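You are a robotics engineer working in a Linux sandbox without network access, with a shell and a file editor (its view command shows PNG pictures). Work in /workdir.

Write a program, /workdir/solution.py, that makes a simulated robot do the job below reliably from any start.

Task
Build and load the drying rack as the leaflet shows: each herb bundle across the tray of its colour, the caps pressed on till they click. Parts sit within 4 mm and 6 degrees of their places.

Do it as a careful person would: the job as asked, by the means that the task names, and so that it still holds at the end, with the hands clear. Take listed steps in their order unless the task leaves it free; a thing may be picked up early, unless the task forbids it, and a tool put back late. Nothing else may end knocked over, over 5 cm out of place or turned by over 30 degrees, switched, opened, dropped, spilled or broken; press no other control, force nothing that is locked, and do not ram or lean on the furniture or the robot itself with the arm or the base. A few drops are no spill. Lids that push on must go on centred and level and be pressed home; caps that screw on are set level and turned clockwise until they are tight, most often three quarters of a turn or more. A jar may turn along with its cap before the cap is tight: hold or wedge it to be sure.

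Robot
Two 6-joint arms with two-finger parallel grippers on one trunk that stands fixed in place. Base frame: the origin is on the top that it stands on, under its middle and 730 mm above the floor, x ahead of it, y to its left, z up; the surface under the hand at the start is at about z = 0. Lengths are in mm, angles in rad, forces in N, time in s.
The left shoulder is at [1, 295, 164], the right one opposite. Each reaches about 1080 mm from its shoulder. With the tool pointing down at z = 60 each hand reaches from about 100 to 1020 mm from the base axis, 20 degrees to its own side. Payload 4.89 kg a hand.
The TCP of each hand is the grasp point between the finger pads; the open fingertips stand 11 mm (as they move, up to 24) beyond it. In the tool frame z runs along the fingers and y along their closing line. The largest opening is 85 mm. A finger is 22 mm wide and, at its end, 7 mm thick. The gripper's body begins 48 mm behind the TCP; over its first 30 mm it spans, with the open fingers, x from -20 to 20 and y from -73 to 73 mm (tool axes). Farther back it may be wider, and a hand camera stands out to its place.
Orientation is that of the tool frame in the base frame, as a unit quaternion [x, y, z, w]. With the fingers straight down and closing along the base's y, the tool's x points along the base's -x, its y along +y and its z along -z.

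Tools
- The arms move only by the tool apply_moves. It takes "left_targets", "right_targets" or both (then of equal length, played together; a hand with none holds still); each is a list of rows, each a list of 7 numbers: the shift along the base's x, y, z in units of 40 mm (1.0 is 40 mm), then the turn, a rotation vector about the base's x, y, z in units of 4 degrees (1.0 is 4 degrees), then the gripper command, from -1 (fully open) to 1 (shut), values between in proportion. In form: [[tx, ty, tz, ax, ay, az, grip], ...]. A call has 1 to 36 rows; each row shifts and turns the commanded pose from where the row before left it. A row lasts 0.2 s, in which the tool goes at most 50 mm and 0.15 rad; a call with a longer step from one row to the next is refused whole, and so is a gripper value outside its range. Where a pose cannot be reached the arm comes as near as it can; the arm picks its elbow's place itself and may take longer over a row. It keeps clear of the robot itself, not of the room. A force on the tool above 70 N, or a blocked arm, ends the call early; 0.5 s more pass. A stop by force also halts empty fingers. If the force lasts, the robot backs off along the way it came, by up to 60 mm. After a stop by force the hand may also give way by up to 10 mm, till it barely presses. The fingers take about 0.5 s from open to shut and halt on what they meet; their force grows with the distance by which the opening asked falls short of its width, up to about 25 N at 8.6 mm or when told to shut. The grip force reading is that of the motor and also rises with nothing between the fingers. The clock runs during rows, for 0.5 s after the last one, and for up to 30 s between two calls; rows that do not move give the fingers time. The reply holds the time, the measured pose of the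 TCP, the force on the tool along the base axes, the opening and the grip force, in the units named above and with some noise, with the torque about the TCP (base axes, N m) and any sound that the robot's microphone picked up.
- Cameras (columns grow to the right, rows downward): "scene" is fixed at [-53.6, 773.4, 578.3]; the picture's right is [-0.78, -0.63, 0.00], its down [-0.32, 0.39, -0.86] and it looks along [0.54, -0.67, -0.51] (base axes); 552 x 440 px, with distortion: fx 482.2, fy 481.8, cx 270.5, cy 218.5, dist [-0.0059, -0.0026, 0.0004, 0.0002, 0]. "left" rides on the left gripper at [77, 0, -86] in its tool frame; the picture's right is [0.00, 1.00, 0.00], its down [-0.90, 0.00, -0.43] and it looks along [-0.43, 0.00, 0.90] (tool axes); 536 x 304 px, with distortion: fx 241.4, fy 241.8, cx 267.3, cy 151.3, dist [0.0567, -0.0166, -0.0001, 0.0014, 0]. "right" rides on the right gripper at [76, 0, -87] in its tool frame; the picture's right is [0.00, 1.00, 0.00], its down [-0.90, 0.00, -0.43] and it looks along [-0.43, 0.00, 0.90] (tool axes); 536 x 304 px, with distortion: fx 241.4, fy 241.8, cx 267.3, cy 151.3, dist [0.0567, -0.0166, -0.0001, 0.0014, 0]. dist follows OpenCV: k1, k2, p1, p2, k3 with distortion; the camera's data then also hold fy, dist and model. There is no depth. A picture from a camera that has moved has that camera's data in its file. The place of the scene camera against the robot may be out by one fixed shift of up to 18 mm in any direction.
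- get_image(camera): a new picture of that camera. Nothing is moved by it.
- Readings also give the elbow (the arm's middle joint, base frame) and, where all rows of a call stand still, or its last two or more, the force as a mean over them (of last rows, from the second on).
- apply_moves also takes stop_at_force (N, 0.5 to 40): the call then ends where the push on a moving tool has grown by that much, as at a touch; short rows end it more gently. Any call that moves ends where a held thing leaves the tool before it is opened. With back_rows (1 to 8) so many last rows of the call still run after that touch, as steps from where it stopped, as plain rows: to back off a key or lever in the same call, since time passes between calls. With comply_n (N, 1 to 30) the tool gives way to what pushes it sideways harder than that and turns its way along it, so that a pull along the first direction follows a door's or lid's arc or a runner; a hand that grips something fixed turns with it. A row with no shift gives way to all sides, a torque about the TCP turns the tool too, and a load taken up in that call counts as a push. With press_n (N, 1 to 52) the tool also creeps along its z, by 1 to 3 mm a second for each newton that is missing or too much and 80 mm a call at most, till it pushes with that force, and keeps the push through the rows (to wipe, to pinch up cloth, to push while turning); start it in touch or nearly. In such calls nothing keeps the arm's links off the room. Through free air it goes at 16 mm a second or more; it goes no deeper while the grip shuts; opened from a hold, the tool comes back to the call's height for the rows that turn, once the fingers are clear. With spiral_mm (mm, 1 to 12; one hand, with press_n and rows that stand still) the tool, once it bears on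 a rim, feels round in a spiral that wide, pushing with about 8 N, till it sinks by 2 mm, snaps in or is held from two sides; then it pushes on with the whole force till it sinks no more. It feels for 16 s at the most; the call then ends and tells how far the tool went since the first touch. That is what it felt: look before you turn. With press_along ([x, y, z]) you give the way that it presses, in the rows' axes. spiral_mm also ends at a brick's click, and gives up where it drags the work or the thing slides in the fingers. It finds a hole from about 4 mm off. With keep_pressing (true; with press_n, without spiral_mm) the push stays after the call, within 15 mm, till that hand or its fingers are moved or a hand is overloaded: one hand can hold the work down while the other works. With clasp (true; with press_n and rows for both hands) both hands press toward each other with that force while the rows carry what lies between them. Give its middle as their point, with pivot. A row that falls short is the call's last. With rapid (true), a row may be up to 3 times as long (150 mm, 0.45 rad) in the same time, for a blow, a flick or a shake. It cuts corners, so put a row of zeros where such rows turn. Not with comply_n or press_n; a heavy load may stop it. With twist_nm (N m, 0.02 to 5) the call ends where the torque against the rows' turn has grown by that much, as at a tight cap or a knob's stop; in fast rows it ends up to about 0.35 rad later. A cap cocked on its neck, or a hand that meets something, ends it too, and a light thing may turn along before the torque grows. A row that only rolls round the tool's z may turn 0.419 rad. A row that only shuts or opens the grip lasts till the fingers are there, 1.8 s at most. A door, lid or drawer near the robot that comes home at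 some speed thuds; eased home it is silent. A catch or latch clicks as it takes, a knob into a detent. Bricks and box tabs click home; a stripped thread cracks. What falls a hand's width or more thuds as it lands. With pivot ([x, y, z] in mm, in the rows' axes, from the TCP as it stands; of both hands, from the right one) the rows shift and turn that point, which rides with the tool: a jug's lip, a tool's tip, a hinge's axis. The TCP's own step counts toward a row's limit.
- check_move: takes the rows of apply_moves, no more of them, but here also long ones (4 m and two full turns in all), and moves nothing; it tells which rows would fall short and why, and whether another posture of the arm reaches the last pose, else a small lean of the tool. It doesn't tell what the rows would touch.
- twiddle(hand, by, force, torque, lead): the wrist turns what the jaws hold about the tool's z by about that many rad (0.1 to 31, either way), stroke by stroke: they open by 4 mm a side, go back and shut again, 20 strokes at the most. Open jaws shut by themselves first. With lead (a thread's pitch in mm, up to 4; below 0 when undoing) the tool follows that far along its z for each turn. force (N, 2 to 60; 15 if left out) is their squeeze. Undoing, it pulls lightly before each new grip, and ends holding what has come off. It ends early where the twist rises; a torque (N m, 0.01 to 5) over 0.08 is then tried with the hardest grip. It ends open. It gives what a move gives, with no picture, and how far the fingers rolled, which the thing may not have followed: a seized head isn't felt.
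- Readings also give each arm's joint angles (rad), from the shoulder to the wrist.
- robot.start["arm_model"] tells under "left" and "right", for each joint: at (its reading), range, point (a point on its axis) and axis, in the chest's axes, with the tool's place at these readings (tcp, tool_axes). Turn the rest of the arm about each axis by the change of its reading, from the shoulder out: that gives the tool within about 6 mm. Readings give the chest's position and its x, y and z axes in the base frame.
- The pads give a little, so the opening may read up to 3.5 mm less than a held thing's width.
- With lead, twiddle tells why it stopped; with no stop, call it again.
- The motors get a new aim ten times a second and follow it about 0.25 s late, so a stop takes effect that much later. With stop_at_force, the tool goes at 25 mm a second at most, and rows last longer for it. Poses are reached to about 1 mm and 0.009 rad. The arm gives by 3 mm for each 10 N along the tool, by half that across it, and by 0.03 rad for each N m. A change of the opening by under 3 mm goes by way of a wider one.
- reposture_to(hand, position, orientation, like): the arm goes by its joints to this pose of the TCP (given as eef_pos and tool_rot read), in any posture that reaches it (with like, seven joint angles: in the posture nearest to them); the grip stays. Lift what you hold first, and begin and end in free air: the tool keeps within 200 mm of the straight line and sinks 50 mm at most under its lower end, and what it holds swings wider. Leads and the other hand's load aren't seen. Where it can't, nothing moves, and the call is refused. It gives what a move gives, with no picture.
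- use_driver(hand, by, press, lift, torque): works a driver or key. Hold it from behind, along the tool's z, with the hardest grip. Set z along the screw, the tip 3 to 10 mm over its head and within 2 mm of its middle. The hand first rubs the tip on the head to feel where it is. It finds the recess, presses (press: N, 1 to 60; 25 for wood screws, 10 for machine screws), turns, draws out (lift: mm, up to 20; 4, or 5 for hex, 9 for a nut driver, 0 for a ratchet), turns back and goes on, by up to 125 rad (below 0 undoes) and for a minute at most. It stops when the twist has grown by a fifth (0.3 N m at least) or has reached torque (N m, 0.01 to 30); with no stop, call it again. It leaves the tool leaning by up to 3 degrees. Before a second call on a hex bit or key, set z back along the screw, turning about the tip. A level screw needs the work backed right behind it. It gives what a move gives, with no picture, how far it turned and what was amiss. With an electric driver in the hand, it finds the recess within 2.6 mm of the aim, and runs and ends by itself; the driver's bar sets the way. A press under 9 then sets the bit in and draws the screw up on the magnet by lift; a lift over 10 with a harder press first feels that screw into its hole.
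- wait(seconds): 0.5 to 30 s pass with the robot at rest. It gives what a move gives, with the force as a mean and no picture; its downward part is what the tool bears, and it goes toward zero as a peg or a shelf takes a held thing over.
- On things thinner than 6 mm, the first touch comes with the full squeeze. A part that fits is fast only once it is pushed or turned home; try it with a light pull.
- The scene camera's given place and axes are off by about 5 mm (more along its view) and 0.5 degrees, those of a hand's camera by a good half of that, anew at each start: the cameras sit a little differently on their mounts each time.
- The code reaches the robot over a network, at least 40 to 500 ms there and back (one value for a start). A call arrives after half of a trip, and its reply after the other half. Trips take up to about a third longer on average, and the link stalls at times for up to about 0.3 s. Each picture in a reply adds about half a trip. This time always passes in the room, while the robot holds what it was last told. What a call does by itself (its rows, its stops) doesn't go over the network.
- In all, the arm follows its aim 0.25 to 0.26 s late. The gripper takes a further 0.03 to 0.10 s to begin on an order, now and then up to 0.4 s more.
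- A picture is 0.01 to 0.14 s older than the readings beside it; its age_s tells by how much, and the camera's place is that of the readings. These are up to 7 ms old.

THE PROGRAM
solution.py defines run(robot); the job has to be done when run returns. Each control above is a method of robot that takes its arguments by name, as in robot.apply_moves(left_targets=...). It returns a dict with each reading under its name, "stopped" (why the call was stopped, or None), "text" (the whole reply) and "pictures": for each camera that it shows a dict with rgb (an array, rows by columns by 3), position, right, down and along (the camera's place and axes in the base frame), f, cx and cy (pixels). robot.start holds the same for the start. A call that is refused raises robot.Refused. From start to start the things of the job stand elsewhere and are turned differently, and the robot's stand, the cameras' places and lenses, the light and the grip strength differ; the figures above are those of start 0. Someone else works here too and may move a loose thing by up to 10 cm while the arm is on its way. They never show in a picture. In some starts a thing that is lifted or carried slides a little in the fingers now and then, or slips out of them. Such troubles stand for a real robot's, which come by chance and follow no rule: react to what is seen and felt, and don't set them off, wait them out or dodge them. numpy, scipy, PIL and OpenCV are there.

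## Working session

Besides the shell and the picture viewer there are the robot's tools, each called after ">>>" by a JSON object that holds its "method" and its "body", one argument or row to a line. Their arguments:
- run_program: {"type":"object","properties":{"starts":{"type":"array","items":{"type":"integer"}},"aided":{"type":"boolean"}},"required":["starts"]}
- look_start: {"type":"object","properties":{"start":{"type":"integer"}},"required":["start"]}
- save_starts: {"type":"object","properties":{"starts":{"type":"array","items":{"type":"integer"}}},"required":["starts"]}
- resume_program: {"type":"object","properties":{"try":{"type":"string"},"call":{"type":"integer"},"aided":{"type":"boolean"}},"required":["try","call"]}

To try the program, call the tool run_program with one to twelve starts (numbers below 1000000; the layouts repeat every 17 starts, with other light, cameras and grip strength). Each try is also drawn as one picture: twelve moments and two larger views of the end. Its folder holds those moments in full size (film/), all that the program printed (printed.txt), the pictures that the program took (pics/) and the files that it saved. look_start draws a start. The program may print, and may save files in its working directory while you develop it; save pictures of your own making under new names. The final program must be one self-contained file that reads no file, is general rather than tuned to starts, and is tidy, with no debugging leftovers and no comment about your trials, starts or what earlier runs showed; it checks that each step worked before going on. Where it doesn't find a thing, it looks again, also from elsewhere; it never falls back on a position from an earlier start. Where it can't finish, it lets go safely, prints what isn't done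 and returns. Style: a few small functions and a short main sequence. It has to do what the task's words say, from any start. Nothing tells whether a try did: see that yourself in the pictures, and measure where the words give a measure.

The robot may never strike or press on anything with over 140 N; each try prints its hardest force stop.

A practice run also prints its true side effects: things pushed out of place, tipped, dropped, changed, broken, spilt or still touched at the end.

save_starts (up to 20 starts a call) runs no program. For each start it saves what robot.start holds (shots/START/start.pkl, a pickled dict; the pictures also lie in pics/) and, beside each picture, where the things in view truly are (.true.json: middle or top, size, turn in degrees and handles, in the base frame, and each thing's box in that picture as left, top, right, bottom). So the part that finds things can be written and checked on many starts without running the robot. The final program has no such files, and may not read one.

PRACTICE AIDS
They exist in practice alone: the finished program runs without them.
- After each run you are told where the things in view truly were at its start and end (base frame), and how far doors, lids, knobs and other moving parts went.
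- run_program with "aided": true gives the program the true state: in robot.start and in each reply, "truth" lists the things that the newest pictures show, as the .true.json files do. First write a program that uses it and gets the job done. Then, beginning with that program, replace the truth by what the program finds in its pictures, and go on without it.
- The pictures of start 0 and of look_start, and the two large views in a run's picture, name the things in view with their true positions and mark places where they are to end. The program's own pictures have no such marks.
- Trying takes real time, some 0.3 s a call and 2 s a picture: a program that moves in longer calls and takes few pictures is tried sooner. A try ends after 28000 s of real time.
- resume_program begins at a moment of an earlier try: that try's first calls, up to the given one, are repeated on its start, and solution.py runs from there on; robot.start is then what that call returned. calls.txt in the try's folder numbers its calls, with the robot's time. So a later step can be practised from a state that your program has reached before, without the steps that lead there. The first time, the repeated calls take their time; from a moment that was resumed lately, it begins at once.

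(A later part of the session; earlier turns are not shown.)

View /tmp/caps4.png

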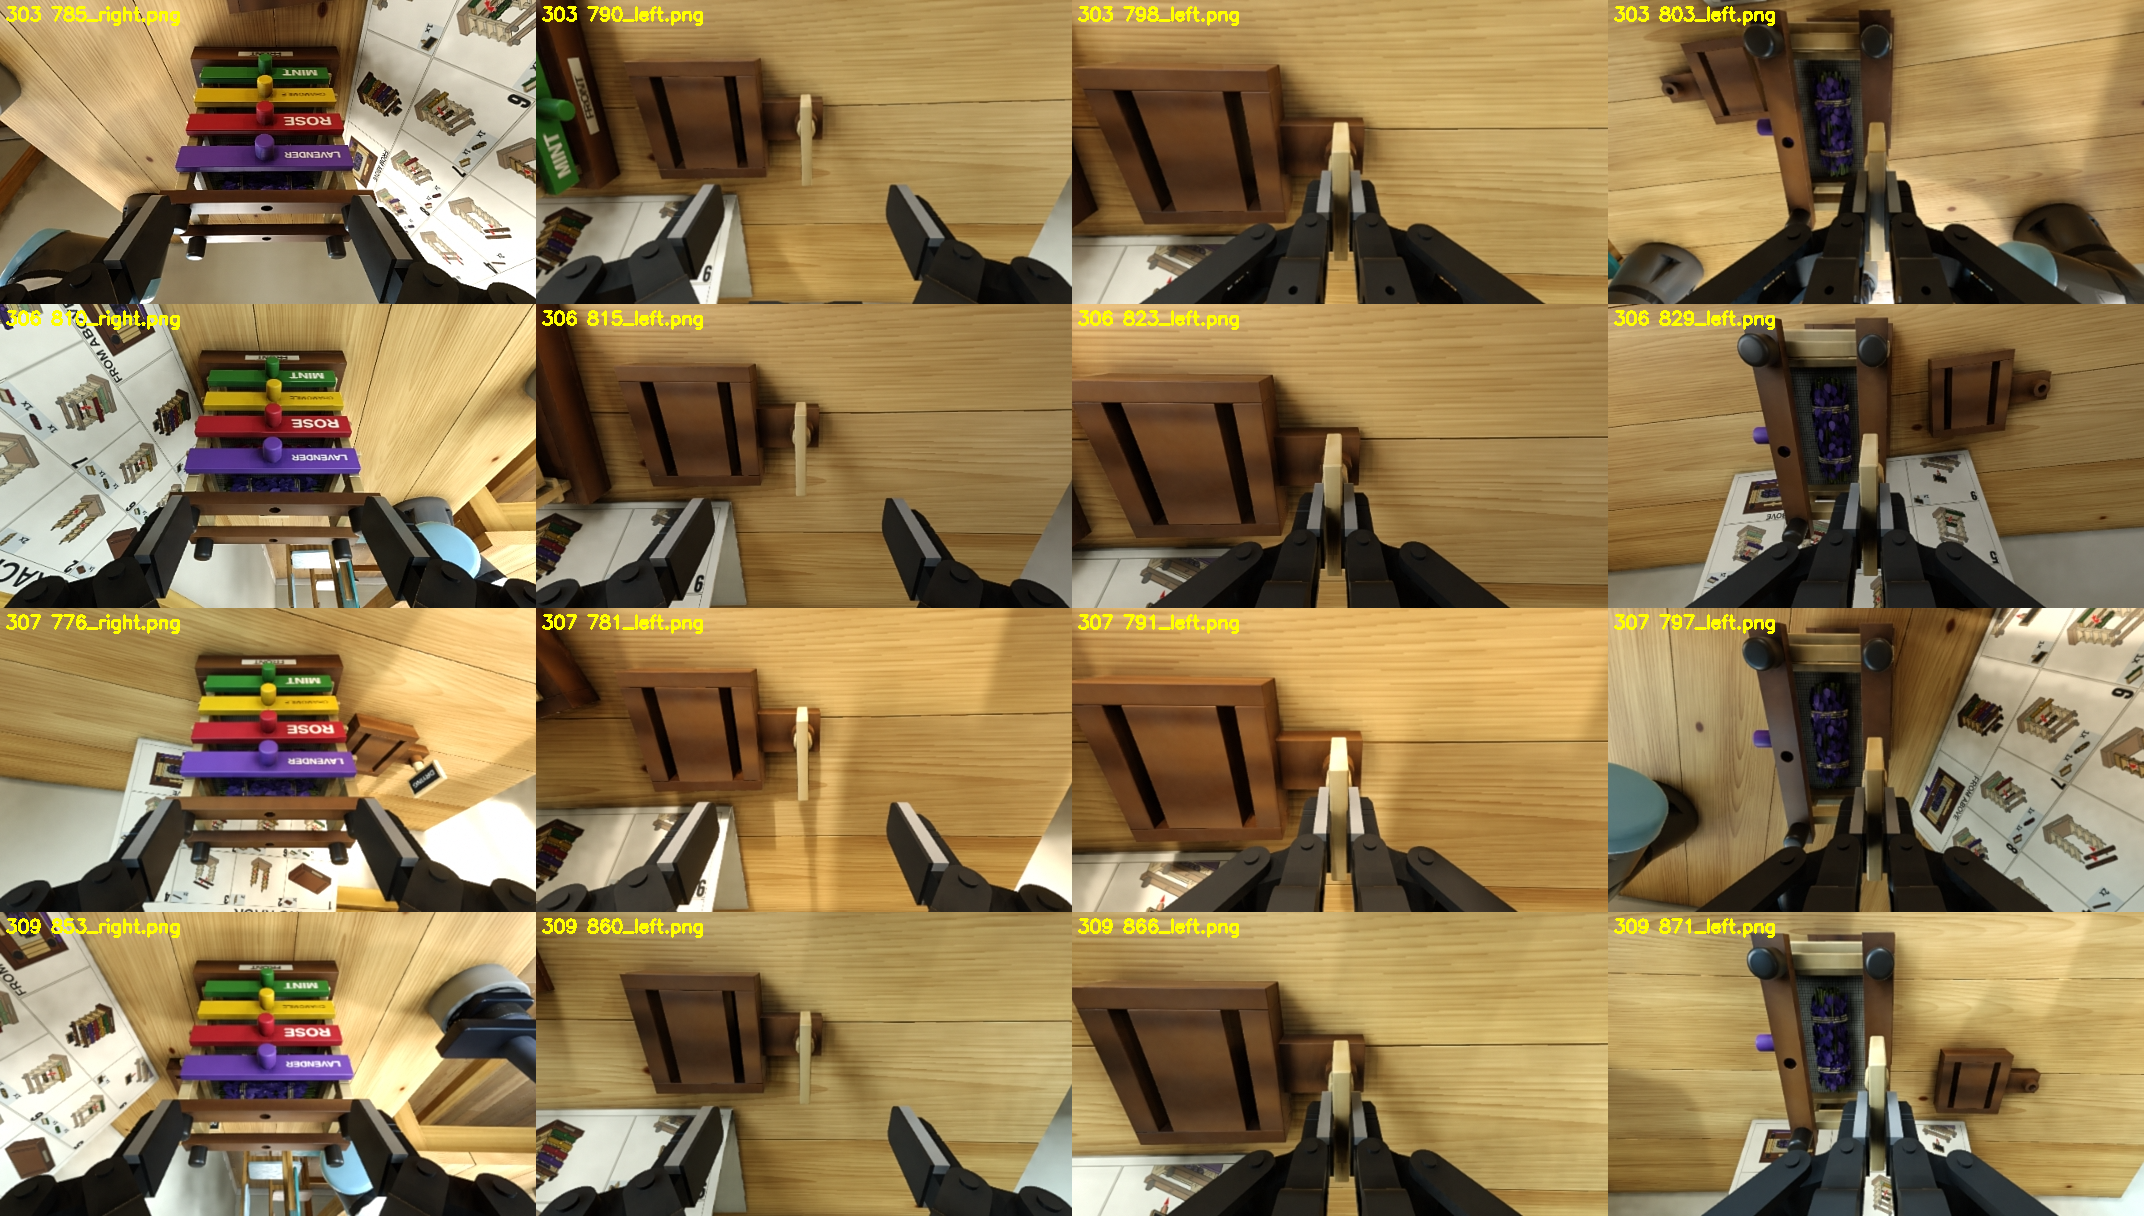

